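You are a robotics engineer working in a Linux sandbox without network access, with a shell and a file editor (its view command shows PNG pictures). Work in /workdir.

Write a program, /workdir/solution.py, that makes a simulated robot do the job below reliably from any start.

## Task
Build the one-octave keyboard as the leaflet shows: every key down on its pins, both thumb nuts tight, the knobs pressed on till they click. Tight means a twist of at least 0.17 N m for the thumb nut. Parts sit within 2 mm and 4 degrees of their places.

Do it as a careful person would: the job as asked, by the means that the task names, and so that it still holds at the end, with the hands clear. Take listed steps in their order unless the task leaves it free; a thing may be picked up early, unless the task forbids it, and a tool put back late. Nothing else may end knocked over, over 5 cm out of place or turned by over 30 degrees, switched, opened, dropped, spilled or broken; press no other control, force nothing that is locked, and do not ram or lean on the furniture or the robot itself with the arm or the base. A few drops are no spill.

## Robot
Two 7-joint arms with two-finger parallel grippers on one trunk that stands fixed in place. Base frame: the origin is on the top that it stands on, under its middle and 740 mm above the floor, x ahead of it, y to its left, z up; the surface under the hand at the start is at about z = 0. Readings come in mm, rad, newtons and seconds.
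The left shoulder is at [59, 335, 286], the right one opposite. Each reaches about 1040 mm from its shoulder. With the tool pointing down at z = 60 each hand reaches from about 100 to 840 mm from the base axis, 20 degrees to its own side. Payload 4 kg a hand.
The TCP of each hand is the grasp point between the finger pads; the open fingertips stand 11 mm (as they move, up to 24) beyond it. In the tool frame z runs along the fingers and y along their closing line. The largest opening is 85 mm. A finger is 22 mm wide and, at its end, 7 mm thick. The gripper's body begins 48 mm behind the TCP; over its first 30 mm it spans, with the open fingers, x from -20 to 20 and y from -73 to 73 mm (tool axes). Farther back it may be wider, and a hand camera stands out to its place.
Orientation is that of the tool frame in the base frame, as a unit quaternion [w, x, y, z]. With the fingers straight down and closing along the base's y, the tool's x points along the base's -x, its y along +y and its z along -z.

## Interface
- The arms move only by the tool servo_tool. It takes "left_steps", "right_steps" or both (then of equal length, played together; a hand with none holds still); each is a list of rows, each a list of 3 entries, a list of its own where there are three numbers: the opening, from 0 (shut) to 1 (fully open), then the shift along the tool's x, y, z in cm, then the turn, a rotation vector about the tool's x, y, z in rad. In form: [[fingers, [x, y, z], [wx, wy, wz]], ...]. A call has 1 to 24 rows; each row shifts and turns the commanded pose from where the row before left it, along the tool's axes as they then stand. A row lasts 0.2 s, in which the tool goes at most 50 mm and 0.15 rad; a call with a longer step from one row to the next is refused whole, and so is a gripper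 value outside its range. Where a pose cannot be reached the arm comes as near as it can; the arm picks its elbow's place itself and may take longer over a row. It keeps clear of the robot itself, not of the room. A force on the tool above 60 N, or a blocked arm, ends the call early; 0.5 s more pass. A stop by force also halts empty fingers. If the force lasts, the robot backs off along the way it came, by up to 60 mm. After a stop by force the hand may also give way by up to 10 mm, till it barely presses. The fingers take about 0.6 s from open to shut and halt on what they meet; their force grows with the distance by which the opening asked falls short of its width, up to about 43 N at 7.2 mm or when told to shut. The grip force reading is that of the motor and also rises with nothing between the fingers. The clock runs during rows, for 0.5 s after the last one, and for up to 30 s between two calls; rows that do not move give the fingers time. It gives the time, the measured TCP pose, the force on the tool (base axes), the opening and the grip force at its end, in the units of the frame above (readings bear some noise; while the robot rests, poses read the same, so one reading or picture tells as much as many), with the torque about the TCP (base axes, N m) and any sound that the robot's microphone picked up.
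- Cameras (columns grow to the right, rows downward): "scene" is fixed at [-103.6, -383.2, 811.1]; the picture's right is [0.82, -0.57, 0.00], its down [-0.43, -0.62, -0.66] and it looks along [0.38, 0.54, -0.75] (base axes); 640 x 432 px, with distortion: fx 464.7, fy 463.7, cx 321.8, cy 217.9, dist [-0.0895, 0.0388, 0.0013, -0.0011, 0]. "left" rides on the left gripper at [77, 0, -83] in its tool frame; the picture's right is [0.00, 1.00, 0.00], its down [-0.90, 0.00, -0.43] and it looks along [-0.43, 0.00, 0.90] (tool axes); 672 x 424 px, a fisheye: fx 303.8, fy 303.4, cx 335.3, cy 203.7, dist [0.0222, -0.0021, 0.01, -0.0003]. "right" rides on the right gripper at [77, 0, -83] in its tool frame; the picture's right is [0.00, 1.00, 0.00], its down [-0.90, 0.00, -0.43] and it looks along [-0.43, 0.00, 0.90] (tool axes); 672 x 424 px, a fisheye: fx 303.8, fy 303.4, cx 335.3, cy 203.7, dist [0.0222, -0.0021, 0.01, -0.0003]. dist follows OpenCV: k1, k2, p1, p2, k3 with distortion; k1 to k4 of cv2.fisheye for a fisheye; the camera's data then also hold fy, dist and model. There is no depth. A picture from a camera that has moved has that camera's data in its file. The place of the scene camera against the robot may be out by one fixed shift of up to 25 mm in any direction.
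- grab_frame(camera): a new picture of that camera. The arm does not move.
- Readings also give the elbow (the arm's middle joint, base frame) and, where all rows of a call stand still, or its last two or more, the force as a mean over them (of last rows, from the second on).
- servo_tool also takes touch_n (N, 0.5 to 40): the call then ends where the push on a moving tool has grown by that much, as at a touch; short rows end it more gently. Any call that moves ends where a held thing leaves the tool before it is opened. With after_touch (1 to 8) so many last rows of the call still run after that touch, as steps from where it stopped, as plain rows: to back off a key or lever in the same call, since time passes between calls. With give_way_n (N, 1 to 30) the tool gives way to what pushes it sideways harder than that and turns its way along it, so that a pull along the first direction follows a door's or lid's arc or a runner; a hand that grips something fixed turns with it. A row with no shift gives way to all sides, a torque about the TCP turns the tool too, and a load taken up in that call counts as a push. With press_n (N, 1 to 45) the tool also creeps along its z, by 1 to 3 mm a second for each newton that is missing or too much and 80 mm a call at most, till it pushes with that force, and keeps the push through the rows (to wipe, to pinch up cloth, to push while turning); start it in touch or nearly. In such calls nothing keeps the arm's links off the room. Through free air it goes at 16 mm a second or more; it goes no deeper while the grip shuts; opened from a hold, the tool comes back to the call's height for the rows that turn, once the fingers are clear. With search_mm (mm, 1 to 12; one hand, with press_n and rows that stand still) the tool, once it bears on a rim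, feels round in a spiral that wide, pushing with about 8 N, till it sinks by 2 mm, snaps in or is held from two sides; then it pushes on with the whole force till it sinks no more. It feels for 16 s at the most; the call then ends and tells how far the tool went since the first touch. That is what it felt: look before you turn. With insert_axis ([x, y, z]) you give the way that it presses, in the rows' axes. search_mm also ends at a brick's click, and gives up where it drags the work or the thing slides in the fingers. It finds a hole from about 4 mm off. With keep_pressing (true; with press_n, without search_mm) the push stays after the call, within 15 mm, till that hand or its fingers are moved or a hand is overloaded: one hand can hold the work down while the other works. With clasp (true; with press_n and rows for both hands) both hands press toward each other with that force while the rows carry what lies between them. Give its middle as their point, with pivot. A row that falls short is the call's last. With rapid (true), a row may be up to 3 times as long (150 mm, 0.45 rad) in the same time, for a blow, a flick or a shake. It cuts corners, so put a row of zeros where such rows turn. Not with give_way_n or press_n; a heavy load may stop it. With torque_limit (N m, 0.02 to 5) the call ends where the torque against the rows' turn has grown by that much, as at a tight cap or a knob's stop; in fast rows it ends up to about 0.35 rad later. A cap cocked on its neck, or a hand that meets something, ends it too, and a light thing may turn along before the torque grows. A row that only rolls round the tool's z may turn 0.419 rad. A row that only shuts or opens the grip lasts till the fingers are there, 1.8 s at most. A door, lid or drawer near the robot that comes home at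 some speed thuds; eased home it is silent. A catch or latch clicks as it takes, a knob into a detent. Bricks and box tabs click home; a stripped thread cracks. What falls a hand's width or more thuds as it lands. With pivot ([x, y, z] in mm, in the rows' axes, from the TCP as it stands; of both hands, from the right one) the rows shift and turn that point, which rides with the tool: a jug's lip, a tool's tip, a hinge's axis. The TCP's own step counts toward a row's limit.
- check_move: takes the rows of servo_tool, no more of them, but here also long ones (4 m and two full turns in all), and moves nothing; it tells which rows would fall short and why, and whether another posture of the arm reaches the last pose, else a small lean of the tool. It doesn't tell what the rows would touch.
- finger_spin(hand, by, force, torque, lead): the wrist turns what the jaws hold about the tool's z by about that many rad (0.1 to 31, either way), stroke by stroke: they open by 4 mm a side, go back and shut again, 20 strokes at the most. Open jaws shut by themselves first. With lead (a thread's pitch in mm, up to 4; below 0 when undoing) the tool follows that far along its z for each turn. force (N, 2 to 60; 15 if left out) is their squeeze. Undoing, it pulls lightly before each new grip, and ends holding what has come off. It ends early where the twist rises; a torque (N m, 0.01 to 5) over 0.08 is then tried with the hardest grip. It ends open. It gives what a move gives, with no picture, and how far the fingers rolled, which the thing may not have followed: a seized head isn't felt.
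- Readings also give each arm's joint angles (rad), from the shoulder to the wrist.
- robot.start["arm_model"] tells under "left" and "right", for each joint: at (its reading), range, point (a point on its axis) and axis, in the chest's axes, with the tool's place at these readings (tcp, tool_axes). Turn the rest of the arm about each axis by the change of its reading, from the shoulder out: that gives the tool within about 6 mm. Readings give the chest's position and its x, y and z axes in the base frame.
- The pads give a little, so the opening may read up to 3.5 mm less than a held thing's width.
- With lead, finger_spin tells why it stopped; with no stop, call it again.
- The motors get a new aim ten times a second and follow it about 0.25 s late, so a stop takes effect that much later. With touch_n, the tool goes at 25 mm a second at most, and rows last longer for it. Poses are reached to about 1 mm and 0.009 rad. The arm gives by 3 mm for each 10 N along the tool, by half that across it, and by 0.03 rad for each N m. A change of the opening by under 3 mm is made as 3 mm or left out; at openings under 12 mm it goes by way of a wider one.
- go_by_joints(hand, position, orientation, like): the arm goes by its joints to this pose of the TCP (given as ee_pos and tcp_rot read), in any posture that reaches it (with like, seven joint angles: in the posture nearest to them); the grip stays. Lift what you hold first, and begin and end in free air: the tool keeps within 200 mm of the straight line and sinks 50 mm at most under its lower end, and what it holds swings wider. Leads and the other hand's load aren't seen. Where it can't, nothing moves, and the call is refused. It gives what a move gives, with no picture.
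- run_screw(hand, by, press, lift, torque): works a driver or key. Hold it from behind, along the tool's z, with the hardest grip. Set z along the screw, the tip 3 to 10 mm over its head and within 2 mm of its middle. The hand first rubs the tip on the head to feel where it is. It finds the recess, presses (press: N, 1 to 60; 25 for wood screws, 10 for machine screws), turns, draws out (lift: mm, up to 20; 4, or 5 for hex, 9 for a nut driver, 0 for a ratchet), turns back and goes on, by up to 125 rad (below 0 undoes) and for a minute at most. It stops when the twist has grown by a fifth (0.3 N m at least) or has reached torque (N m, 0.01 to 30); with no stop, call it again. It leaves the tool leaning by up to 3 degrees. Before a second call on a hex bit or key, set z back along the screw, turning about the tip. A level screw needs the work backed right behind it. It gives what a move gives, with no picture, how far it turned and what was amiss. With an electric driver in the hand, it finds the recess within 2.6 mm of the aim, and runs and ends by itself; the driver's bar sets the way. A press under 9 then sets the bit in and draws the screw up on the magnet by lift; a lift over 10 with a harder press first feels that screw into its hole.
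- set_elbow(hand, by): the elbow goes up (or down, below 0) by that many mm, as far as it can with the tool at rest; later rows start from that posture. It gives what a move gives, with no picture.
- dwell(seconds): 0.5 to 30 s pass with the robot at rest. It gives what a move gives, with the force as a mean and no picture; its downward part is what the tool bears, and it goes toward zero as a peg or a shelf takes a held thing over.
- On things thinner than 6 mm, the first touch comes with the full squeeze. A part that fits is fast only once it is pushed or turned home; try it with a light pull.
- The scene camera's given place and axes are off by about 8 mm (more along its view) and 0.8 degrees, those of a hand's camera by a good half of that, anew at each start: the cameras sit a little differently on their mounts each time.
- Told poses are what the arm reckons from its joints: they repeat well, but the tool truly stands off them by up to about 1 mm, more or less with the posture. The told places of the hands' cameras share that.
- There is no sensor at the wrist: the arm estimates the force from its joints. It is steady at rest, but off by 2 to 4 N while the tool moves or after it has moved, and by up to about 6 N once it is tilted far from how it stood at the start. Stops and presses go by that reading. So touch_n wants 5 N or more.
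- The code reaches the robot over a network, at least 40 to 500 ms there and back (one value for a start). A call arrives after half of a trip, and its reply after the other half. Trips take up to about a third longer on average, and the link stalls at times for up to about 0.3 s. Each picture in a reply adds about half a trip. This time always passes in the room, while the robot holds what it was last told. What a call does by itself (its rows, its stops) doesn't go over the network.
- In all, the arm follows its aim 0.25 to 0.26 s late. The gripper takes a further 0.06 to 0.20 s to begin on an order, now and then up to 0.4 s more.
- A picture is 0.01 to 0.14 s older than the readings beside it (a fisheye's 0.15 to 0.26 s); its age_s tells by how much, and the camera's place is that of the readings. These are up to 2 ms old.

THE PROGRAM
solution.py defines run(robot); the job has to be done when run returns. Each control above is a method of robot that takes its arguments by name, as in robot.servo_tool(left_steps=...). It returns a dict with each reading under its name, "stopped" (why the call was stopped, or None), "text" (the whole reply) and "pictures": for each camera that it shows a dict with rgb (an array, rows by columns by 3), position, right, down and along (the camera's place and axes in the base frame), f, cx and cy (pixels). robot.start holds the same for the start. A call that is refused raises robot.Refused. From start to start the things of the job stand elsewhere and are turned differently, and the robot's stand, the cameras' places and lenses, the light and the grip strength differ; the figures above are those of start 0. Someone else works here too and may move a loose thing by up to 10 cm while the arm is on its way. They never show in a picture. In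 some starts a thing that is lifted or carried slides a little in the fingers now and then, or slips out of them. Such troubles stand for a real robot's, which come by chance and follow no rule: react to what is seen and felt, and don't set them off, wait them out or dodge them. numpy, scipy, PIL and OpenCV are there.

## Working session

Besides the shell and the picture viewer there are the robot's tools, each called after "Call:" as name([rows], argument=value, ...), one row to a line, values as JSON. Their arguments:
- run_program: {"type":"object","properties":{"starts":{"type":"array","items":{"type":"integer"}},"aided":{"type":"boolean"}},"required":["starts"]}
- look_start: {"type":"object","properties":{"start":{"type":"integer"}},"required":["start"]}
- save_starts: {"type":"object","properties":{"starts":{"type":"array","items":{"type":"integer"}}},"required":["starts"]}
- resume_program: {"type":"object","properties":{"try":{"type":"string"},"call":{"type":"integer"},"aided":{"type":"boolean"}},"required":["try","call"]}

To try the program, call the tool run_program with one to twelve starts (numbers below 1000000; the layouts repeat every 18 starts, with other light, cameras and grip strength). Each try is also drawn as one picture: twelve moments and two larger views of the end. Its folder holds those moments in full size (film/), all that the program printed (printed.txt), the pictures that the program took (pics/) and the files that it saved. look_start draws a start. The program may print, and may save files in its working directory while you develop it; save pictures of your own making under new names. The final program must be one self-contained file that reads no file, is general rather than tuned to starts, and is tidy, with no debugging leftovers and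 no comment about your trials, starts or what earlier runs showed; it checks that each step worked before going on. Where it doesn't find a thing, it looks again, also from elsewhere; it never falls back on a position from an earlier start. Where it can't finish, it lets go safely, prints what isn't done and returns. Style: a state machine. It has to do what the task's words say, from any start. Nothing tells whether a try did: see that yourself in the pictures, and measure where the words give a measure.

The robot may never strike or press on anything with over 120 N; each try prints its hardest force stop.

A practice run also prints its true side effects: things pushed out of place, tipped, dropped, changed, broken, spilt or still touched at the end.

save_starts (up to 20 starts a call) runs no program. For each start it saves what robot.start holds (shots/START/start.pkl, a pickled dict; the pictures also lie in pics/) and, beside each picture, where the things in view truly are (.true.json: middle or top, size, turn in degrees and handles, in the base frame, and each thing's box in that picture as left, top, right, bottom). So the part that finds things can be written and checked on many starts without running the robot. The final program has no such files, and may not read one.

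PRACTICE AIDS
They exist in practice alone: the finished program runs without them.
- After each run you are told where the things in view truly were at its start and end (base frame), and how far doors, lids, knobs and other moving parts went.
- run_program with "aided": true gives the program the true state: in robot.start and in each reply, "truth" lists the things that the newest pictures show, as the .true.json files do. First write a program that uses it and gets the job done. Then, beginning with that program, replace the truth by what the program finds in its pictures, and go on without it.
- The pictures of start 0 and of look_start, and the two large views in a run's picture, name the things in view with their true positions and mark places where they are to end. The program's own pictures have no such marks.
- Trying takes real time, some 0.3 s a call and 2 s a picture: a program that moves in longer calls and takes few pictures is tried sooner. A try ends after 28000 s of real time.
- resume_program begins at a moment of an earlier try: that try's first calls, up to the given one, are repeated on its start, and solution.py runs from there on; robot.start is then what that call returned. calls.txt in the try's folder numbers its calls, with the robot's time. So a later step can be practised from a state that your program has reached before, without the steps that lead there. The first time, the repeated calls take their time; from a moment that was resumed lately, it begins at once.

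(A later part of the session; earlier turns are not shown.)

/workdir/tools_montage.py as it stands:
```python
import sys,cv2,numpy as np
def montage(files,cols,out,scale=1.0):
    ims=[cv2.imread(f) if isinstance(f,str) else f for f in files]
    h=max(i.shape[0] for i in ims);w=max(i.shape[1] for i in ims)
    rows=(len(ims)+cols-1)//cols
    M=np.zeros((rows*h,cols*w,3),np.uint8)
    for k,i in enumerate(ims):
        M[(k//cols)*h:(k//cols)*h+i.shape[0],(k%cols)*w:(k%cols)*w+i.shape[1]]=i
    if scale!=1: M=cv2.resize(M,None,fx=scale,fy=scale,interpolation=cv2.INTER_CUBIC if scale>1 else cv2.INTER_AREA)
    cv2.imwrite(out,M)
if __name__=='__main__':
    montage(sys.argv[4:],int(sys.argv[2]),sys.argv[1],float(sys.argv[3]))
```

Call:
run_program(starts=[0,1,3,4,7,8,2,9,6,5,10,11], aided=true)

```text
start 0: the program ran to its end; ended at 848 s after 381 calls; force stops 0; side effects: none; picture: runs/013_start0/film.png
truly, at the start (base frame, mm): keyboard case middle [330.0, 80.0, 30.0], turned -90.0 degrees; white piano key middle [313.0, -132.0, 8.0], turned -95.0 degrees; white piano key middle [148.0, 150.0, 8.0], turned 83.0 degrees; white piano key middle [252.0, 407.0, 8.0], turned -103.0 degrees; white piano key middle [340.0, -255.0, 8.0], turned -88.0 degrees; white piano key middle [191.0, -133.0, 8.0], turned 8.0 degrees; white piano key middle [268.0, 335.0, 8.0], turned -95.0 degrees; white piano key middle [337.0, -195.0, 8.0], turned -87.0 degrees; white piano key middle [197.0, 259.0, 8.0], turned -117.0 degrees; black piano key middle [539.0, 406.0, 14.0], turned 96.0 degrees; black piano key middle [347.0, 256.0, 14.0], turned -118.0 degrees; black piano key middle [473.0, 219.0, 14.0], turned -109.0 degrees; black piano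 key middle [451.0, 325.0, 14.0], turned -102.0 degrees; black piano key middle [397.0, 460.0, 14.0], turned -166.0 degrees; top panel middle [468.0, 55.0, 16.0], turned -94.0 degrees; thumb nut middle [436.0, -260.0, 7.0], turned 3.0 degrees
truly, at the end (base frame, mm): keyboard case middle [330.0, 80.0, 30.0], turned -90.0 degrees; white piano key middle [308.0, -165.0, 8.0], turned -109.0 degrees; white piano key middle [148.0, 150.0, 8.0], turned 83.0 degrees; white piano key middle [252.0, 407.0, 8.0], turned -103.0 degrees; white piano key middle [312.0, 162.0, 25.0], turned -90.0 degrees; white piano key middle [191.0, -133.0, 8.0], turned 8.0 degrees; white piano key middle [268.0, 335.0, 8.0], turned -95.0 degrees; white piano key middle [463.0, -172.0, 64.0], turned -1.0 degrees; white piano key middle [197.0, 259.0, 8.0], turned -117.0 degrees; black piano key middle [539.0, 406.0, 14.0], turned 96.0 degrees; black piano key middle [347.0, 256.0, 14.0], turned -118.0 degrees; black piano key middle [473.0, 219.0, 14.0], turned -109.0 degrees; black piano key middle [451.0, 325.0, 14.0], turned -102.0 degrees; black piano key middle [397.0, 460.0, 14.0], turned -166.0 degrees; top panel middle [468.0, 55.0, 16.0], turned -94.0 degrees; thumb nut middle [436.0, -260.0, 7.0], turned 3.0 degrees
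white key C: no longer where it was
white key C: it slipped from the fingers
white key C: does not sit right
white key D: not to be seen
white key D: the fingers did not get it
white key D: not as it was seen before
white key D: not to be seen
white key D: no longer where it was
white key D: it slipped from the fingers
white key D: something is in the way of the fingers
white key D: something is in the way of the fingers
white key D: something is in the way of the fingers
white key D: set down, to be gripped anew
white key D: the fingers did not get it
Not done: white key D, black key C#, panel, left thumb nut, pitch knob

start 1: the program crashed; ended at 323 s after 169 calls; force stops 0; side effects: none; picture: runs/013_start1/film.png
truly, at the start (base frame, mm): keyboard case middle [330.0, 80.0, 30.0], turned -90.0 degrees; white piano key middle [388.0, -84.0, 8.0], turned 115.0 degrees; white piano key middle [160.0, 211.0, 8.0], turned 92.0 degrees; white piano key middle [159.0, 400.0, 8.0], turned -97.0 degrees; white piano key middle [269.0, -238.0, 8.0], turned -94.0 degrees; white piano key middle [148.0, -6.0, 8.0], turned -71.0 degrees; white piano key middle [317.0, 350.0, 8.0], turned -84.0 degrees; white piano key middle [180.0, -158.0, 8.0], turned -92.0 degrees; white piano key middle [232.0, 270.0, 8.0], turned -83.0 degrees; black piano key middle [591.0, 359.0, 14.0], turned -106.0 degrees; black piano key middle [448.0, 253.0, 14.0], turned 76.0 degrees; black piano key middle [579.0, 429.0, 14.0], turned 63.0 degrees; black piano key middle [400.0, 448.0, 14.0], turned -151.0 degrees; black piano key middle [475.0, 352.0, 14.0], turned -157.0 degrees; top panel middle [487.0, 82.0, 16.0], turned -91.0 degrees; thumb nut middle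 [593.0, -215.0, 7.0], turned 10.0 degrees
truly, at the end (base frame, mm): keyboard case middle [330.0, 80.0, 30.0], turned -90.0 degrees; white piano key middle [289.0, -101.0, 64.0], turned -135.0 degrees; white piano key middle [160.0, 211.0, 8.0], turned 92.0 degrees; white piano key middle [159.0, 400.0, 8.0], turned -97.0 degrees; white piano key middle [312.0, 162.0, 25.0], turned -90.0 degrees; white piano key middle [148.0, -6.0, 8.0], turned -71.0 degrees; white piano key middle [317.0, 350.0, 8.0], turned -84.0 degrees; white piano key middle [180.0, -158.0, 8.0], turned -92.0 degrees; white piano key middle [232.0, 270.0, 8.0], turned -83.0 degrees; black piano key middle [591.0, 359.0, 14.0], turned -106.0 degrees; black piano key middle [448.0, 253.0, 14.0], turned 76.0 degrees; black piano key middle [579.0, 429.0, 14.0], turned 63.0 degrees; black piano key middle [400.0, 448.0, 14.0], turned -151.0 degrees; black piano key middle [475.0, 352.0, 14.0], turned -157.0 degrees; top panel middle [487.0, 82.0, 16.0], turned -91.0 degrees; thumb nut middle [488.0, -116.0, 7.0], turned -112.0 degrees
white key C: it slipped from the fingers
white key C: set down, to be gripped anew
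Traceback (most recent call last):
  File "solution.py", line 1991, in run
    _run(_Spy(robot))
    ~~~~^^^^^^^^^^^^^
  File "solution.py", line 1967, in _run
    try: state = state()
                 ~~~~~^^
  File "solution.py", line 1532, in take_stock
    wanted.remove(thing.kind)
    ~~~~~~~~~~~~~^^^^^^^^^^^^
ValueError: list.remove(x): x not in list

start 3: the program ran to its end; ended at 212 s after 124 calls; force stops 0; side effects: none; picture: runs/013_start3/film.png
truly, at the start (base frame, mm): keyboard case middle [213.0, 114.0, 30.0], turned 5.0 degrees; white piano key middle [322.0, -126.0, 8.0], turned -94.0 degrees; white piano key middle [184.0, 351.0, 8.0], turned 162.0 degrees; white piano key middle [440.0, 463.0, 8.0], turned 54.0 degrees; white piano key middle [133.0, -221.0, 8.0], turned -110.0 degrees; white piano key middle [300.0, -13.0, 8.0], turned -89.0 degrees; white piano key middle [299.0, 305.0, 8.0], turned -94.0 degrees; white piano key middle [323.0, -205.0, 8.0], turned -67.0 degrees; white piano key middle [369.0, 255.0, 8.0], turned -85.0 degrees; black piano key middle [384.0, 62.0, 14.0], turned 3.0 degrees; black piano key middle [289.0, 397.0, 14.0], turned 120.0 degrees; black piano key middle [479.0, 245.0, 14.0], turned -37.0 degrees; black piano key middle [427.0, 322.0, 14.0], turned -102.0 degrees; black piano key middle [489.0, 389.0, 14.0], turned -92.0 degrees; top panel middle [480.0, 80.0, 16.0], turned -90.0 degrees; thumb nut middle [437.0, -321.0, 7.0], turned 46.0 degrees
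truly, at the end (base frame, mm): keyboard case middle [213.0, 114.0, 30.0], turned 5.0 degrees; white piano key middle [376.0, -168.0, 11.0], turned -78.0 degrees; white piano key middle [184.0, 351.0, 8.0], turned 162.0 degrees; white piano key middle [440.0, 463.0, 8.0], turned 54.0 degrees; white piano key middle [133.0, -221.0, 8.0], turned -110.0 degrees; white piano key middle [300.0, -13.0, 8.0], turned -89.0 degrees; white piano key middle [299.0, 305.0, 8.0], turned -94.0 degrees; white piano key middle [323.0, -206.0, 8.0], turned -68.0 degrees; white piano key middle [369.0, 255.0, 8.0], turned -85.0 degrees; black piano key middle [384.0, 62.0, 14.0], turned 3.0 degrees; black piano key middle [289.0, 397.0, 14.0], turned 120.0 degrees; black piano key middle [479.0, 245.0, 14.0], turned -37.0 degrees; black piano key middle [427.0, 322.0, 14.0], turned -102.0 degrees; black piano key middle [489.0, 389.0, 14.0], turned -92.0 degrees; thumb nut middle [418.0, -113.0, 7.0], turned 6.0 degrees; orange knob middle [203.0, -141.0, 9.0], turned -67.0 degrees
white key C: it slipped from the fingers
white key C: the robot refused: it found no way there; nothing moved
white key C: the robot refused: it found no way there; nothing moved
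white key C: the robot refused: it found no way there; nothing moved
white key C: the robot refused: it found no way there; nothing moved
white key C: the robot refused: it found no way there; nothing moved
white key C: the robot refused: it found no way there; nothing moved
white key C: the robot refused: it found no way there; nothing moved
white key C: the robot refused: it found no way there; nothing moved
white key C: the robot refused: it found no way there; nothing moved
white key C: the robot refused: it found no way there; nothing moved
Not done: white key C, white key D, black key C#, panel, left thumb nut, pitch knob

start 4: the simulator could not run this start; take another

start 7: the program ran to its end; ended at 1129 s after 562 calls; force stops 0; side effects: none; picture: runs/013_start7/film.png
truly, at the start (base frame, mm): keyboard case middle [338.0, 33.0, 30.0], turned -93.0 degrees; white piano key middle [402.0, -184.0, 8.0], turned 94.0 degrees; white piano key middle [318.0, 219.0, 8.0], turned -97.0 degrees; white piano key middle [308.0, 371.0, 8.0], turned -102.0 degrees; white piano key middle [380.0, -296.0, 8.0], turned -81.0 degrees; white piano key middle [172.0, -6.0, 8.0], turned 178.0 degrees; white piano key middle [324.0, 285.0, 8.0], turned -86.0 degrees; white piano key middle [300.0, -234.0, 8.0], turned 90.0 degrees; white piano key middle [152.0, 139.0, 8.0], turned 20.0 degrees; black piano key middle [567.0, 311.0, 14.0], turned -32.0 degrees; black piano key middle [443.0, 220.0, 14.0], turned -121.0 degrees; black piano key middle [441.0, 399.0, 14.0], turned -173.0 degrees; black piano key middle [464.0, 311.0, 14.0], turned -102.0 degrees; black piano key middle [514.0, 391.0, 14.0], turned -2.0 degrees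; top panel middle [480.0, 30.0, 16.0], turned -90.0 degrees; thumb nut middle [301.0, -143.0, 7.0], turned -60.0 degrees
truly, at the end (base frame, mm): keyboard case middle [338.0, 33.0, 30.0], turned -93.0 degrees; white piano key middle [324.0, 116.0, 25.0], turned -92.0 degrees; white piano key middle [323.0, 92.0, 33.0], turned 88.0 degrees; white piano key middle [308.0, 371.0, 8.0], turned -102.0 degrees; white piano key middle [380.0, -296.0, 8.0], turned -81.0 degrees; white piano key middle [172.0, -6.0, 8.0], turned 178.0 degrees; white piano key middle [324.0, 286.0, 8.0], turned -87.0 degrees; white piano key middle [300.0, -234.0, 8.0], turned 90.0 degrees; white piano key middle [152.0, 139.0, 8.0], turned 20.0 degrees; black piano key middle [567.0, 311.0, 14.0], turned -32.0 degrees; black piano key middle [443.0, 220.0, 14.0], turned -121.0 degrees; black piano key middle [441.0, 399.0, 14.0], turned -173.0 degrees; black piano key middle [464.0, 311.0, 14.0], turned -102.0 degrees; black piano key middle [514.0, 391.0, 14.0], turned -2.0 degrees; top panel middle [480.0, 30.0, 16.0], turned -90.0 degrees; thumb nut middle [301.0, -143.0, 7.0], turned -60.0 degrees
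white key C: not to be seen
white key C: not as it was seen before
white key C: it slipped from the fingers
white key C: set down, to be gripped anew
white key C: set down, to be gripped anew
white key D: not to be seen
white key D: it slipped from the fingers
white key D: set down, to be gripped anew
white key D: set down, to be gripped anew
white key D: does not sit right
white key D: not to be seen
white key D: not as it was seen before
white key D: not to be seen
white key D: does not go on its pins
white key D: set down, to be gripped anew
white key D: not to be seen
Not done: white key D, black key C#, panel, left thumb nut, pitch knob

start 8: the program ran to its end; ended at 1501 s after 768 calls; force stops 0; side effects: none; picture: runs/013_start8/film.png
truly, at the start (base frame, mm): keyboard case middle [281.0, -41.0, 30.0], turned -93.0 degrees; white piano key middle [385.0, -342.0, 8.0], turned 180.0 degrees; white piano key middle [203.0, 110.0, 8.0], turned -89.0 degrees; white piano key middle [298.0, 318.0, 8.0], turned -92.0 degrees; white piano key middle [64.0, -129.0, 8.0], turned 172.0 degrees; white piano key middle [134.0, 18.0, 8.0], turned -23.0 degrees; white piano key middle [262.0, 259.0, 8.0], turned -90.0 degrees; white piano key middle [194.0, -287.0, 8.0], turned -90.0 degrees; white piano key middle [275.0, 164.0, 8.0], turned -90.0 degrees; black piano key middle [371.0, 384.0, 14.0], turned -65.0 degrees; black piano key middle [427.0, 193.0, 14.0], turned 80.0 degrees; black piano key middle [502.0, 249.0, 14.0], turned -17.0 degrees; black piano key middle [54.0, 141.0, 14.0], turned -28.0 degrees; black piano key middle [424.0, 270.0, 14.0], turned 69.0 degrees; top panel middle [439.0, 26.0, 16.0], turned -91.0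 degrees; thumb nut middle [212.0, -202.0, 7.0], turned -51.0 degrees
truly, at the end (base frame, mm): keyboard case middle [281.0, -41.0, 30.0], turned -93.0 degrees; white piano key middle [268.0, 42.0, 25.0], turned -93.0 degrees; white piano key middle [267.0, 19.0, 25.0], turned -94.0 degrees; white piano key middle [298.0, 318.0, 8.0], turned -92.0 degrees; white piano key middle [64.0, -129.0, 8.0], turned 172.0 degrees; white piano key middle [134.0, 18.0, 8.0], turned -23.0 degrees; white piano key middle [262.0, 259.0, 8.0], turned -90.0 degrees; white piano key middle [194.0, -287.0, 8.0], turned -90.0 degrees; white piano key middle [275.0, 164.0, 8.0], turned -90.0 degrees; black piano key middle [371.0, 384.0, 14.0], turned -65.0 degrees; black piano key middle [427.0, 193.0, 14.0], turned 80.0 degrees; black piano key middle [502.0, 249.0, 14.0], turned -17.0 degrees; black piano key middle [424.0, 270.0, 14.0], turned 69.0 degrees; top panel middle [413.0, 2.0, 15.0], turned -84.0 degrees; thumb nut middle [281.0, -203.0, 7.0], turned -42.0 degrees; orange knob middle [204.0, -336.0, 9.0], turned -58.0 degrees
white key C: it slipped from the fingers
white key C: does not sit right
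white key D: not to be seen
white key D: it slipped from the fingers
white key D: no longer where it was
white key D: no longer where it was
white key D: no longer where it was
white key D: no longer where it was
white key D: no longer where it was
white key D: set down, to be gripped anew
white key D: set down, to be gripped anew
black key C#: it slipped from the fingers
black key C#: set down, to be gripped anew
panel: it slipped from the fingers
panel: out of reach
panel: out of reach
panel: out of reach
panel: out of reach
panel: out of reach
panel: out of reach
panel: out of reach
panel: out of reach
panel: out of reach
panel: out of reach
Not done: panel, left thumb nut, pitch knob

start 2: the simulator could not run this start; take another

start 9: the program did not end by itself; ended at 88 s after 56 calls; force stops 0; side effects: none; picture: runs/013_start9/film.png
truly, at the start (base frame, mm): keyboard case middle [275.0, -19.0, 30.0], turned -10.0 degrees; white piano key middle [207.0, -237.0, 8.0], turned -88.0 degrees; white piano key middle [266.0, 130.0, 8.0], turned -102.0 degrees; white piano key middle [486.0, 268.0, 8.0], turned -170.0 degrees; white piano key middle [302.0, -345.0, 8.0], turned -99.0 degrees; white piano key middle [266.0, -180.0, 8.0], turned -90.0 degrees; white piano key middle [420.0, 386.0, 8.0], turned 75.0 degrees; white piano key middle [282.0, -289.0, 8.0], turned -89.0 degrees; white piano key middle [309.0, 187.0, 8.0], turned -90.0 degrees; black piano key middle [435.0, 144.0, 14.0], turned -90.0 degrees; black piano key middle [448.0, 179.0, 14.0], turned -90.0 degrees; black piano key middle [422.0, 249.0, 14.0], turned -163.0 degrees; black piano key middle [154.0, 155.0, 14.0], turned 136.0 degrees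; black piano key middle [283.0, 246.0, 14.0], turned -121.0 degrees; top panel middle [459.0, -60.0, 16.0], turned -92.0 degrees; thumb nut middle [531.0, -308.0, 7.0], turned 89.0 degrees
truly, at the end (base frame, mm): keyboard case middle [275.0, -19.0, 30.0], turned -10.0 degrees; white piano key middle [207.0, -237.0, 8.0], turned -88.0 degrees; white piano key middle [266.0, 130.0, 8.0], turned -102.0 degrees; white piano key middle [486.0, 268.0, 8.0], turned -170.0 degrees; white piano key middle [302.0, -345.0, 8.0], turned -99.0 degrees; white piano key middle [266.0, -180.0, 8.0], turned -90.0 degrees; white piano key middle [420.0, 386.0, 8.0], turned 75.0 degrees; white piano key middle [282.0, -289.0, 8.0], turned -89.0 degrees; white piano key middle [309.0, 187.0, 8.0], turned -90.0 degrees; black piano key middle [435.0, 144.0, 14.0], turned -90.0 degrees; black piano key middle [448.0, 179.0, 14.0], turned -90.0 degrees; black piano key middle [422.0, 249.0, 14.0], turned -163.0 degrees; black piano key middle [154.0, 155.0, 14.0], turned 136.0 degrees; black piano key middle [283.0, 246.0, 14.0], turned -121.0 degrees; top panel middle [459.0, -60.0, 16.0], turned -92.0 degrees; thumb nut middle [531.0, -308.0, 7.0], turned 89.0 degrees

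start 6: the program ran to its end; ended at 1490 s after 653 calls; force stops 0; side effects: none; picture: runs/013_start6/film.png
truly, at the start (base frame, mm): keyboard case middle [329.0, -26.0, 30.0], turned -86.0 degrees; white piano key middle [294.0, -220.0, 8.0], turned -86.0 degrees; white piano key middle [316.0, 130.0, 8.0], turned -98.0 degrees; white piano key middle [292.0, 304.0, 8.0], turned -114.0 degrees; white piano key middle [246.0, -341.0, 8.0], turned -93.0 degrees; white piano key middle [331.0, -176.0, 8.0], turned -90.0 degrees; white piano key middle [294.0, 234.0, 8.0], turned -86.0 degrees; white piano key middle [305.0, -293.0, 8.0], turned -88.0 degrees; white piano key middle [309.0, 179.0, 8.0], turned -90.0 degrees; black piano key middle [573.0, 303.0, 14.0], turned -150.0 degrees; black piano key middle [447.0, 169.0, 14.0], turned -103.0 degrees; black piano key middle [400.0, 247.0, 14.0], turned -9.0 degrees; black piano key middle [468.0, 366.0, 14.0], turned 57.0 degrees; black piano key middle [461.0, 260.0, 14.0], turned 39.0 degrees; top panel middle [476.0, -9.0, 16.0], turned -86.0 degrees; thumb nut middle [433.0, -341.0, 7.0], turned -57.0 degrees
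truly, at the end (base frame, mm): keyboard case middle [330.0, -26.0, 30.0], turned -86.0 degrees; white piano key middle [311.0, -15.0, 25.0], turned -86.0 degrees; white piano key middle [313.0, -39.0, 25.0], turned -86.0 degrees; white piano key middle [310.0, 8.0, 25.0], turned -86.0 degrees; white piano key middle [307.0, 55.0, 25.0], turned -86.0 degrees; white piano key middle [314.0, -62.0, 25.0], turned -86.0 degrees; white piano key middle [308.0, 32.0, 25.0], turned -87.0 degrees; white piano key middle [316.0, -86.0, 25.0], turned -86.0 degrees; white piano key middle [318.0, -109.0, 25.0], turned -86.0 degrees; black piano key middle [336.0, -49.0, 31.0], turned -86.0 degrees; black piano key middle [331.0, 44.0, 31.0], turned -86.0 degrees; black piano key middle [332.0, 21.0, 31.0], turned -87.0 degrees; black piano key middle [339.0, -73.0, 31.0], turned -87.0 degrees; black piano key middle [336.0, -26.0, 31.0], turned -86.0 degrees; top panel middle [385.0, -23.0, 41.0], turned -86.0 degrees; thumb nut middle [400.0, -118.0, 54.0], turned -47.0 degrees
white key C: no longer where it was
black key G#: it slipped from the fingers
black key D#: not clearly seen on its seat at the end
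black key F#: not clearly seen on its seat at the end

start 5: the simulator could not run this start; take another

start 10: the program ran to its end; ended at 1521 s after 609 calls; force stops 0; side effects: none; picture: runs/013_start10/film.png
truly, at the start (base frame, mm): keyboard case middle [337.0, -19.0, 30.0], turned -93.0 degrees; white piano key middle [127.0, -141.0, 8.0], turned 76.0 degrees; white piano key middle [302.0, 133.0, 8.0], turned -94.0 degrees; white piano key middle [423.0, 354.0, 8.0], turned -82.0 degrees; white piano key middle [284.0, -226.0, 8.0], turned -101.0 degrees; white piano key middle [340.0, -171.0, 8.0], turned -90.0 degrees; white piano key middle [280.0, 293.0, 8.0], turned -58.0 degrees; white piano key middle [401.0, -304.0, 8.0], turned -70.0 degrees; white piano key middle [144.0, 67.0, 8.0], turned -23.0 degrees; black piano key middle [474.0, 124.0, 14.0], turned -83.0 degrees; black piano key middle [464.0, 180.0, 14.0], turned 127.0 degrees; black piano key middle [423.0, 272.0, 14.0], turned -120.0 degrees; black piano key middle [332.0, 197.0, 14.0], turned 72.0 degrees; black piano key middle [555.0, 307.0, 14.0], turned 55.0 degrees; top panel middle [480.0, -20.0, 16.0], turned -90.0 degrees; thumb nut middle [501.0, -342.0, 7.0], turned 10.0 degrees
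truly, at the end (base frame, mm): keyboard case middle [337.0, -20.0, 30.0], turned -93.0 degrees; white piano key middle [321.0, -7.0, 25.0], turned -93.0 degrees; white piano key middle [323.0, 40.0, 25.0], turned -93.0 degrees; white piano key middle [322.0, 17.0, 25.0], turned -93.0 degrees; white piano key middle [325.0, 64.0, 25.0], turned -93.0 degrees; white piano key middle [319.0, -30.0, 25.0], turned -93.0 degrees; white piano key middle [318.0, -53.0, 25.0], turned -94.0 degrees; white piano key middle [316.0, -77.0, 25.0], turned -93.0 degrees; white piano key middle [315.0, -100.0, 25.0], turned -93.0 degrees; black piano key middle [346.0, 27.0, 31.0], turned -94.0 degrees; black piano key middle [340.0, -67.0, 31.0], turned -93.0 degrees; black piano key middle [343.0, -20.0, 31.0], turned -93.0 degrees; black piano key middle [346.0, 51.0, 31.0], turned -93.0 degrees; black piano key middle [342.0, -43.0, 31.0], turned -93.0 degrees; top panel middle [392.0, -22.0, 41.0], turned -93.0 degrees; thumb nut middle [395.0, -119.0, 54.0], turned 21.0 degrees

start 11: the program ran to its end; ended at 1111 s after 649 calls; force stops 0; side effects: none; picture: runs/013_start11/film.png
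truly, at the start (base frame, mm): keyboard case middle [254.0, -57.0, 30.0], turned -1.0 degrees; white piano key middle [326.0, -221.0, 8.0], turned -96.0 degrees; white piano key middle [307.0, 130.0, 8.0], turned -89.0 degrees; white piano key middle [198.0, 244.0, 8.0], turned 88.0 degrees; white piano key middle [312.0, -342.0, 8.0], turned -99.0 degrees; white piano key middle [308.0, -176.0, 8.0], turned -90.0 degrees; white piano key middle [384.0, 289.0, 8.0], turned 93.0 degrees; white piano key middle [356.0, -281.0, 8.0], turned -96.0 degrees; white piano key middle [309.0, 187.0, 8.0], turned -90.0 degrees; black piano key middle [469.0, 175.0, 14.0], turned -94.0 degrees; black piano key middle [183.0, 112.0, 14.0], turned 42.0 degrees; black piano key middle [341.0, 237.0, 14.0], turned -72.0 degrees; black piano key middle [588.0, 228.0, 14.0], turned 43.0 degrees; black piano key middle [416.0, 82.0, 14.0], turned -17.0 degrees; top panel middle [480.0, -20.0, 16.0], turned -90.0 degrees; thumb nut middle [286.0, 67.0, 7.0], turned 45.0 degrees
truly, at the end (base frame, mm): keyboard case middle [254.0, -57.0, 30.0], turned -1.0 degrees; white piano key middle [171.0, -75.0, 25.0], turned -1.0 degrees; white piano key middle [289.0, -76.0, 25.0], turned -1.0 degrees; white piano key middle [313.0, -76.0, 25.0], turned -1.0 degrees; white piano key middle [241.0, -76.0, 25.0], turned -1.0 degrees; white piano key middle [265.0, -76.0, 25.0], turned -1.0 degrees; white piano key middle [194.0, -75.0, 25.0], turned -1.0 degrees; white piano key middle [219.0, -75.0, 25.0], turned -1.0 degrees; white piano key middle [335.0, -77.0, 25.0], turned -1.0 degrees; black piano key middle [278.0, -52.0, 31.0], turned -1.0 degrees; black piano key middle [207.0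, -51.0, 31.0], turned -1.0 degrees; black piano key middle [254.0, -52.0, 31.0], turned -1.0 degrees; black piano key middle [587.0, 228.0, 14.0], turned 44.0 degrees; black piano key middle [183.0, -52.0, 31.0], turned -1.0 degrees; top panel middle [480.0, -20.0, 16.0], turned -90.0 degrees; thumb nut middle [286.0, 67.0, 7.0], turned 45.0 degrees
white key C': it slipped from the fingers
black key D#: does not sit right
black key D#: something is in the way of the fingers
black key G#: does not sit right
black key G#: not as it was seen before
black key G#: something is in the way of the fingers
black key G#: something is in the way of the fingers
black key G#: does not go on its pins
black key G#: set down, to be gripped anew
black key G#: something is in the way of the fingers
black key G#: something is in the way of the fingers
black key G#: something is in the way of the fingers
black key G#: something is in the way of the fingers
black key G#: does not go on its pins
black key G#: set down, to be gripped anew
Not done: black key G#, black key A#, panel, left thumb nut, right thumb nut, pitch knob, tone knob, level knob
```

```bash
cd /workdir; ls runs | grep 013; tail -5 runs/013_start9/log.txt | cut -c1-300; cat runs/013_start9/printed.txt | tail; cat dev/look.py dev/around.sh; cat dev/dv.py
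```

```text
013_start0
013_start1
013_start10
013_start11
013_start2
013_start3
013_start4
013_start5
013_start6
013_start7
013_start8
013_start9
#53 look v014
#55 l 14 rows  t=87.9 [238.6, -20.6, 147.0] F [0.8, 0.2, -0.4] gap 85.1/0 J [ 1.1  0.4  0.   1.9 -0.   0.8 -1.1] 
#56 look v015
  >> left calibrated 0.84 [275.31 -19.29   0.89] yaw -10.3 up [ 0. -0.  1.] [ 75.29   0.98 -85.54] yaw 90.0 up [ 0.   -0.43  0.9 ]
== take_stock (0 done) real 172 cpu 20
# usage: look.py run cols scale v1 v2 ...   (run may be repeated as run/vNNN)
import sys; exec(open('/workdir/dev/dv.py').read())
run,cols,sc=sys.argv[1],int(sys.argv[2]),float(sys.argv[3]); ims=[]
for n in sys.argv[4:]:
    v=view_of(n if '/' in n else run+'/v%03d'%int(n)); im=cv2.resize(bgr(v,.8),None,fx=sc,fy=sc,interpolation=cv2.INTER_AREA if sc<1 else cv2.INTER_CUBIC)
    cv2.putText(im,n,(5,18),0,.6,(0,255,255),2); ims.append(im)
while len(ims)%cols: ims.append(0*ims[0])
cv2.imwrite('/workdir/tmp/a.png',np.vstack([np.hstack(ims[i:i+cols]) for i in range(0,len(ims),cols)]))
#!/bin/bash
# around.sh run pattern before after
grep -m${5:-1} -B$3 -A$4 -E "$2" /workdir/runs/$1/log.txt | grep -v "^    <" | grep -v "^==" | sed -e 's/J \[[^]]*\]//' -e "s/{'touch_n': \([0-9]*\)}/T\1/" -e 's/stopped in row \([0-9]*\) (.* hand): the force on the tool changed.*/TOUCH r\1/' -e 's/ rv \[[^]]*\]//' | tr -s ' ' | cut -c1-190
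# dev helpers: exec the sources in one namespace
import glob,pickle,sys,os,time
sys.path.insert(0,'/workdir')
for _f in sorted(glob.glob('/workdir/src/*.py')): exec(compile(open(_f).read(),_f,'exec'))
from tools_montage import montage
np.set_printoptions(precision=3,suppress=True,linewidth=170)
def told_tool(pic):
    u,_,vt=np.linalg.svd(np.array([pic['right'],pic['down'],pic['along']]).T)
    return Pose(pic['position'],u@vt)@CAMERA_MOUNT.inv()
def oldview(f,d=np.zeros(6),gap=85):
    pic=list(pickle.load(open('/workdir/runs/'+f+'.pkl','rb'))['pictures'].values())[0]
    return View(pic,told_tool(pic),CAMERA_MOUNT.nudged(np.array(d,float)),gap)
def draw(view,items,scale=2,crop=None,gam=0.75,others=(),flip=True):
    im=cv2.resize((255*(view.image[:,:,::-1]/255)**gam).astype(np.uint8),None,fx=scale,fy=scale,interpolation=cv2.INTER_CUBIC)
    for shape,pose in items:
        m=match_edges(view,shape,pose,2,[o for o in others if o[1] is not pose])
        if not len(m.points): continue
        for a,t,e in zip(view.project(pose(m.points)),m.trust,m.misses(pose)):
            c=(0,255,0) if t>.5 and abs(e)<.9 else (0,0,255) if t>.5 else (255,128,0)
            cv2.circle(im,(int(((a[0]+.5)*scale-.5)*16),int(((a[1]+.5)*scale-.5)*16)),13,c,-1,cv2.LINE_AA,4)
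    if crop is not None:
        c=view.project(crop[0])*scale; w,h=crop[1:]
        im=cv2.getRectSubPix(im,(w,h),(float(round(c[0])),float(round(c[1]))))
    return np.ascontiguousarray(im[::-1,::-1]) if flip else im
def bundle(views,objs,g,free,mount0,reaches=(6,4,3,2,2,2),vs=(.4,.4,.4,.0015,.0015,.0015),ms=(3,3,3,.01,.01,.01),verbose=True):
    """objs: list of [builder(g), pose, sigma, view indices]; fits free params, object poses, mount and per-view errors"""
    nk=len(free);no=len(objs);nv=len(views)
    sg=np.r_[np.full(nk,1.5),np.concatenate([o[2] for o in objs]),ms,np.tile(vs,nv)]; x=np.zeros(len(sg))
    def state(x):
        gg=dict(g)
        for n,(k,v) in enumerate(zip(free,x)): gg[k]=g[k]+v+0.004+0.0011*(n*7%13)
        for i,v in enumerate(views): v.camera=v.tool@mount0.nudged(x[nk+6*no:nk+6*no+6]+x[nk+6*no+6+6*i:nk+6*no+12+6*i])
        return gg,[o[1].nudged(x[nk+6*i:nk+6*i+6]) for i,o in enumerate(objs)]
    def pts(shape,m,pose):
        r=shape.edges[m.index]; eye=pose.inv()(m.view.camera.p); ac=unit(np.cross(r[:,3:6],unit(eye-r[:,:3])))
        sgn=np.where(r[:,15]!=0,r[:,15],np.sign((ac*(r[:,6:9]+r[:,9:12])).sum(1)))
        return r[:,:3]+ac*(sgn*r[:,12])[:,None]
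    for reach in reaches:
        gg,poses=state(x); shapes=[o[0](gg) for o in objs]
        M=[(i,match_edges(views[j],shapes[i],poses[i],reach,[(shapes[k],poses[k]) for k in range(no) if k!=i])) for i,o in enumerate(objs) for j in o[3]]
        M=[m for m in M if len(m[1].points)]
        def res(x,rebuild=False):
            gg,poses=state(x); sh=[o[0](gg) for o in objs] if rebuild else shapes
            if any(len(a.edges)!=len(b.edges) for a,b in zip(sh,shapes)): return None
            return np.concatenate([((m.view.project(poses[i](pts(sh[i],m,poses[i]) if rebuild else m.points))-m.found)*m.normals).sum(1) for i,m in M])
        r=res(x); tr=np.concatenate([m.trust for i,m in M]); J=[]
        for k in range(len(x)):
            e=np.zeros(len(x));e[k]=sg[k]*1e-4; a=res(x+e,k<nk)
            J.append((a-r)*1e4 if a is not None else (r-res(x-e,True))*1e4)
        J=np.array(J).T; d=np.zeros(len(x))
        for sc in np.geomspace(.6,.25,8)*reach:
            w=tr/(1+((r+J@d)/sc)**2)**2/1.0; H=J.T@(J*w[:,None])+np.eye(len(x)); d=-np.linalg.solve(H,J.T@(w*r)+x/sg)
        x=x+d*sg
    gg,poses=state(x); sd=np.sqrt(np.diag(np.linalg.inv(H)))*sg
    if verbose:
        print('n',len(r),'med',np.median(abs(r+J@d)[tr>.5]))
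        print(', '.join('%s=%.2f(%.2f)'%(k,gg[k],s) for k,s in zip(free,sd)))
        print('mount',x[nk+6*no:nk+6*no+6]*[1,1,1,1e3,1e3,1e3],'view rms',x[nk+6*no+6:].reshape(-1,6).std(0)*[1,1,1,1e3,1e3,1e3])
        for p in poses: print(p.p,round(math.degrees(p.yaw),2),round(math.degrees(p.tilt),2),end=' | ')
        print()
    return gg,poses,mount0.nudged(x[nk+6*no:nk+6*no+6])
def view_of(f,mount=None):
    d=pickle.load(open(f if f.startswith('/') else '/workdir/runs/'+f+'.pkl','rb'))
    return View(d['pic'],Pose(d['p'],d['R']),mount or CAMERA_MOUNT,d['gap'])
SURVEY={s-108:('008' if s<117 else '009')+'_start%d'%s for s in range(108,126)}
def load_views(run,mounts=None,n=999):
    out=[]
    for f in sorted(glob.glob('/workdir/runs/%s/v*.pkl'%run))[:n]:
        d=pickle.load(open(f,'rb')); m=CAMERA_MOUNT.nudged(mounts[d['side']] if mounts else d['mount'])
        v=View(d['pic'],Pose(d['p'],d['R']),m,d['gap']); v.side=d['side']; v.name=f[-8:-4]; out.append(v)
    return out
def truth(run,name): return [Pose.flat(*t['centre'][:2],0,math.radians(t['yaw'])) for t in pickle.load(open('/workdir/runs/%s/truth.pkl'%run,'rb')) if name in t['name']]
def bgr(v,gam=1): return np.ascontiguousarray((255*(v.image[::-1,::-1,::-1]/255)**gam).astype(np.uint8))
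exec(open('/workdir/dev/persist.py').read())
def states(run):
    f=open('/workdir/runs/%s/states.pkl'%run,'rb'); out=[]
    try:
        while True: out.append(pickle.load(f))
    except EOFError: return out
def job_at(run,entry): return thaw(entry[3],lambda i:np.load('/workdir/runs/%s/big%d.npz'%(run,i))['a'],None)
```

```bash
cd /workdir && grep -n "^!!\|^==" runs/013_start11/log.txt | sed -n '/C.: it slipped/,$p' | cut -c1-120 | head -120
```

```text
388:!! white key C': it slipped from the fingers
389:== search (7 done) real 1391 cpu 101
399:== choose (7 done) real 1430 cpu 109
401:== approach (7 done) real 1441 cpu 110
405:== grip (7 done) real 1446 cpu 110
412:== carry (7 done) real 1456 cpu 110
415:== align (7 done) real 1467 cpu 110
419:== insert (7 done) real 1469 cpu 110
426:== release (7 done) real 1482 cpu 110
428:== press (7 done) real 1484 cpu 110
435:== check (7 done) real 1498 cpu 110
440:== accept (7 done) real 1505 cpu 110
441:== choose (8 done) real 1505 cpu 110
443:== approach (8 done) real 1509 cpu 112
447:== grip (8 done) real 1513 cpu 112
454:== carry (8 done) real 1524 cpu 112
458:== align (8 done) real 1535 cpu 112
462:== insert (8 done) real 1537 cpu 113
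469:== release (8 done) real 1551 cpu 113
471:== press (8 done) real 1554 cpu 113
478:== check (8 done) real 1565 cpu 113
483:== accept (8 done) real 1571 cpu 113
484:== choose (9 done) real 1571 cpu 113
486:== approach (9 done) real 1576 cpu 114
490:== grip (9 done) real 1581 cpu 115
497:== carry (9 done) real 1590 cpu 115
500:== align (9 done) real 1600 cpu 115
504:== insert (9 done) real 1602 cpu 115
511:== release (9 done) real 1616 cpu 115
513:== press (9 done) real 1620 cpu 115
520:== check (9 done) real 1631 cpu 115
525:!! black key D#: does not sit right
526:== search (9 done) real 1636 cpu 115
538:== choose (9 done) real 1682 cpu 122
540:== approach (9 done) real 1692 cpu 123
544:== grip (9 done) real 1697 cpu 123
549:!! black key D#: something is in the way of the fingers
550:== choose (9 done) real 1710 cpu 123
552:== approach (9 done) real 1713 cpu 125
556:== grip (9 done) real 1718 cpu 125
561:== carry (9 done) real 1729 cpu 125
564:== align (9 done) real 1736 cpu 125
568:== insert (9 done) real 1738 cpu 125
575:== release (9 done) real 1753 cpu 125
577:== press (9 done) real 1757 cpu 125
584:== check (9 done) real 1771 cpu 125
589:== accept (9 done) real 1777 cpu 125
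590:== choose (10 done) real 1777 cpu 125
592:== approach (10 done) real 1781 cpu 127
596:== grip (10 done) real 1788 cpu 127
601:== carry (10 done) real 1796 cpu 127
605:== align (10 done) real 1810 cpu 127
609:== insert (10 done) real 1812 cpu 127
614:== release (10 done) real 1819 cpu 127
616:== press (10 done) real 1822 cpu 127
623:== check (10 done) real 1834 cpu 127
628:== accept (10 done) real 1840 cpu 127
629:== choose (11 done) real 1840 cpu 127
631:== approach (11 done) real 1845 cpu 129
635:== grip (11 done) real 1851 cpu 129
642:== carry (11 done) real 1861 cpu 129
646:== align (11 done) real 1873 cpu 130
650:== insert (11 done) real 1876 cpu 130
657:== release (11 done) real 1890 cpu 130
659:== press (11 done) real 1894 cpu 130
666:== check (11 done) real 1910 cpu 130
671:!! black key G#: does not sit right
672:== search (11 done) real 1916 cpu 130
681:== choose (11 done) real 1946 cpu 137
683:== approach (11 done) real 1961 cpu 140
687:!! black key G#: not as it was seen before
688:== choose (11 done) real 1965 cpu 140
690:== approach (11 done) real 1983 cpu 147
695:== grip (11 done) real 1991 cpu 147
699:!! black key G#: something is in the way of the fingers
700:== choose (11 done) real 2000 cpu 147
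702:== approach (11 done) real 2015 cpu 155
707:== grip (11 done) real 2022 cpu 155
711:!! black key G#: something is in the way of the fingers
712:== choose (11 done) real 2037 cpu 155
714:== approach (11 done) real 2040 cpu 156
718:== grip (11 done) real 2048 cpu 156
724:== carry (11 done) real 2056 cpu 156
728:== align (11 done) real 2070 cpu 156
732:== insert (11 done) real 2073 cpu 157
738:== align (11 done) real 2087 cpu 157
742:== insert (11 done) real 2090 cpu 157
746:== align (11 done) real 2097 cpu 157
750:== insert (11 done) real 2100 cpu 157
754:== align (11 done) real 2108 cpu 157
758:== insert (11 done) real 2111 cpu 157
762:== align (11 done) real 2118 cpu 157
766:== insert (11 done) real 2122 cpu 157
770:!! black key G#: does not go on its pins
771:== put_back (11 done) real 2129 cpu 157
779:!! black key G#: set down, to be gripped anew
780:== survey (11 done) real 2155 cpu 158
805:== take_stock (11 done) real 2218 cpu 159
813:== choose (11 done) real 2234 cpu 175
816:== approach (11 done) real 2249 cpu 176
820:== grip (11 done) real 2255 cpu 176
823:!! black key G#: something is in the way of the fingers
824:== choose (11 done) real 2258 cpu 176
826:== approach (11 done) real 2260 cpu 177
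830:== grip (11 done) real 2263 cpu 177
833:!! black key G#: something is in the way of the fingers
834:== choose (11 done) real 2266 cpu 177
836:== approach (11 done) real 2268 cpu 177
840:== grip (11 done) real 2272 cpu 178
844:!! black key G#: something is in the way of the fingers
845:== choose (11 done) real 2277 cpu 178
847:== approach (11 done) real 2279 cpu 178
851:== grip (11 done) real 2283 cpu 178
854:!! black key G#: something is in the way of the fingers
855:== choose (11 done) real 2286 cpu 178
857:== approach (11 done) real 2289 cpu 179
861:== grip (11 done) real 2293 cpu 179
868:== carry (11 done) real 2301 cpu 179
872:== align (11 done) real 2314 cpu 179
876:== insert (11 done) real 2317 cpu 180
```

```bash
cd /workdir && free -m; cat /sys/fs/cgroup/memory.max /sys/fs/cgroup/memory.peak /sys/fs/cgroup/memory.events 2>/dev/null; df -h /workdir | tail -1; du -sh runs; for s in 2 4 5 9; do echo == $s; ls runs/013_start$s | head -30 | tr '\n' ' '; tail -3 runs/013_start$s/log.txt | cut -c1-200; done
```

```text
               total        used        free      shared  buff/cache   available
Mem:            3984         295        3758          13         110        3689
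Swap:              0           0           0
/dev/vda        252G  4.3G   77G   6% /
2.8G	runs
== 2
big0.npz log.txt pics printed.txt solution.py states.pkl v000.pkl v001.pkl v002.pkl v003.pkl v004.pkl v005.pkl v006.pkl v007.pkl v008.pkl v009.pkl v010.pkl v011.pkl v012.pkl v013.pkl v014.pkl #54 check left hand would fall short: row 12 (row 12: the arm would meet the other arm; short by 2.0 mm and 0.07 rad; no clear posture reaches the last pose from here; it does with the tool turned by 
  >> left calibrated 0.81 [ 211.71 -410.44    1.37] yaw 93.6 up [-0.  0.  1.] [ 81.43  -1.92 -84.82] yaw 89.9 up [ 0.   -0.43  0.9 ]
== take_stock (0 done) real 152 cpu 19
== 4
big0.npz log.txt pics printed.txt solution.py states.pkl v000.pkl v001.pkl v002.pkl v003.pkl v004.pkl v005.pkl v006.pkl v007.pkl v008.pkl v009.pkl v010.pkl v011.pkl v012.pkl v013.pkl v014.pkl v015.pkl #55 look v015
  >> left calibrated 0.87 [330.59 -23.09  -0.43] yaw -86.9 up [-0. -0.  1.] [ 77.34  -2.14 -85.22] yaw 89.9 up [-0.   -0.43  0.9 ]
== take_stock (0 done) real 165 cpu 20
== 5
big0.npz log.txt pics printed.txt solution.py states.pkl v000.pkl v001.pkl v002.pkl v003.pkl v004.pkl v005.pkl v006.pkl v007.pkl v008.pkl v009.pkl v010.pkl v011.pkl v012.pkl v013.pkl v014.pkl v015.pkl #56 look v015
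  >> left calibrated 0.86 [342.05 -24.38  -0.08] yaw -86.3 up [ 0. -0.  1.] [ 78.17   4.83 -76.25] yaw 89.9 up [ 0.   -0.42  0.91]
== take_stock (0 done) real 165 cpu 21
== 9
big0.npz calls.txt film film.png log.txt pics printed.txt solution.py states.pkl v000.pkl v001.pkl v002.pkl v003.pkl v004.pkl v005.pkl v006.pkl v007.pkl v008.pkl v009.pkl v010.pkl v011.pkl v012.pkl v013.pkl v014.pkl v015.pkl #56 look v015
  >> left calibrated 0.84 [275.31 -19.29   0.89] yaw -10.3 up [ 0. -0.  1.] [ 75.29   0.98 -85.54] yaw 90.0 up [ 0.   -0.43  0.9 ]
== take_stock (0 done) real 172 cpu 20
```

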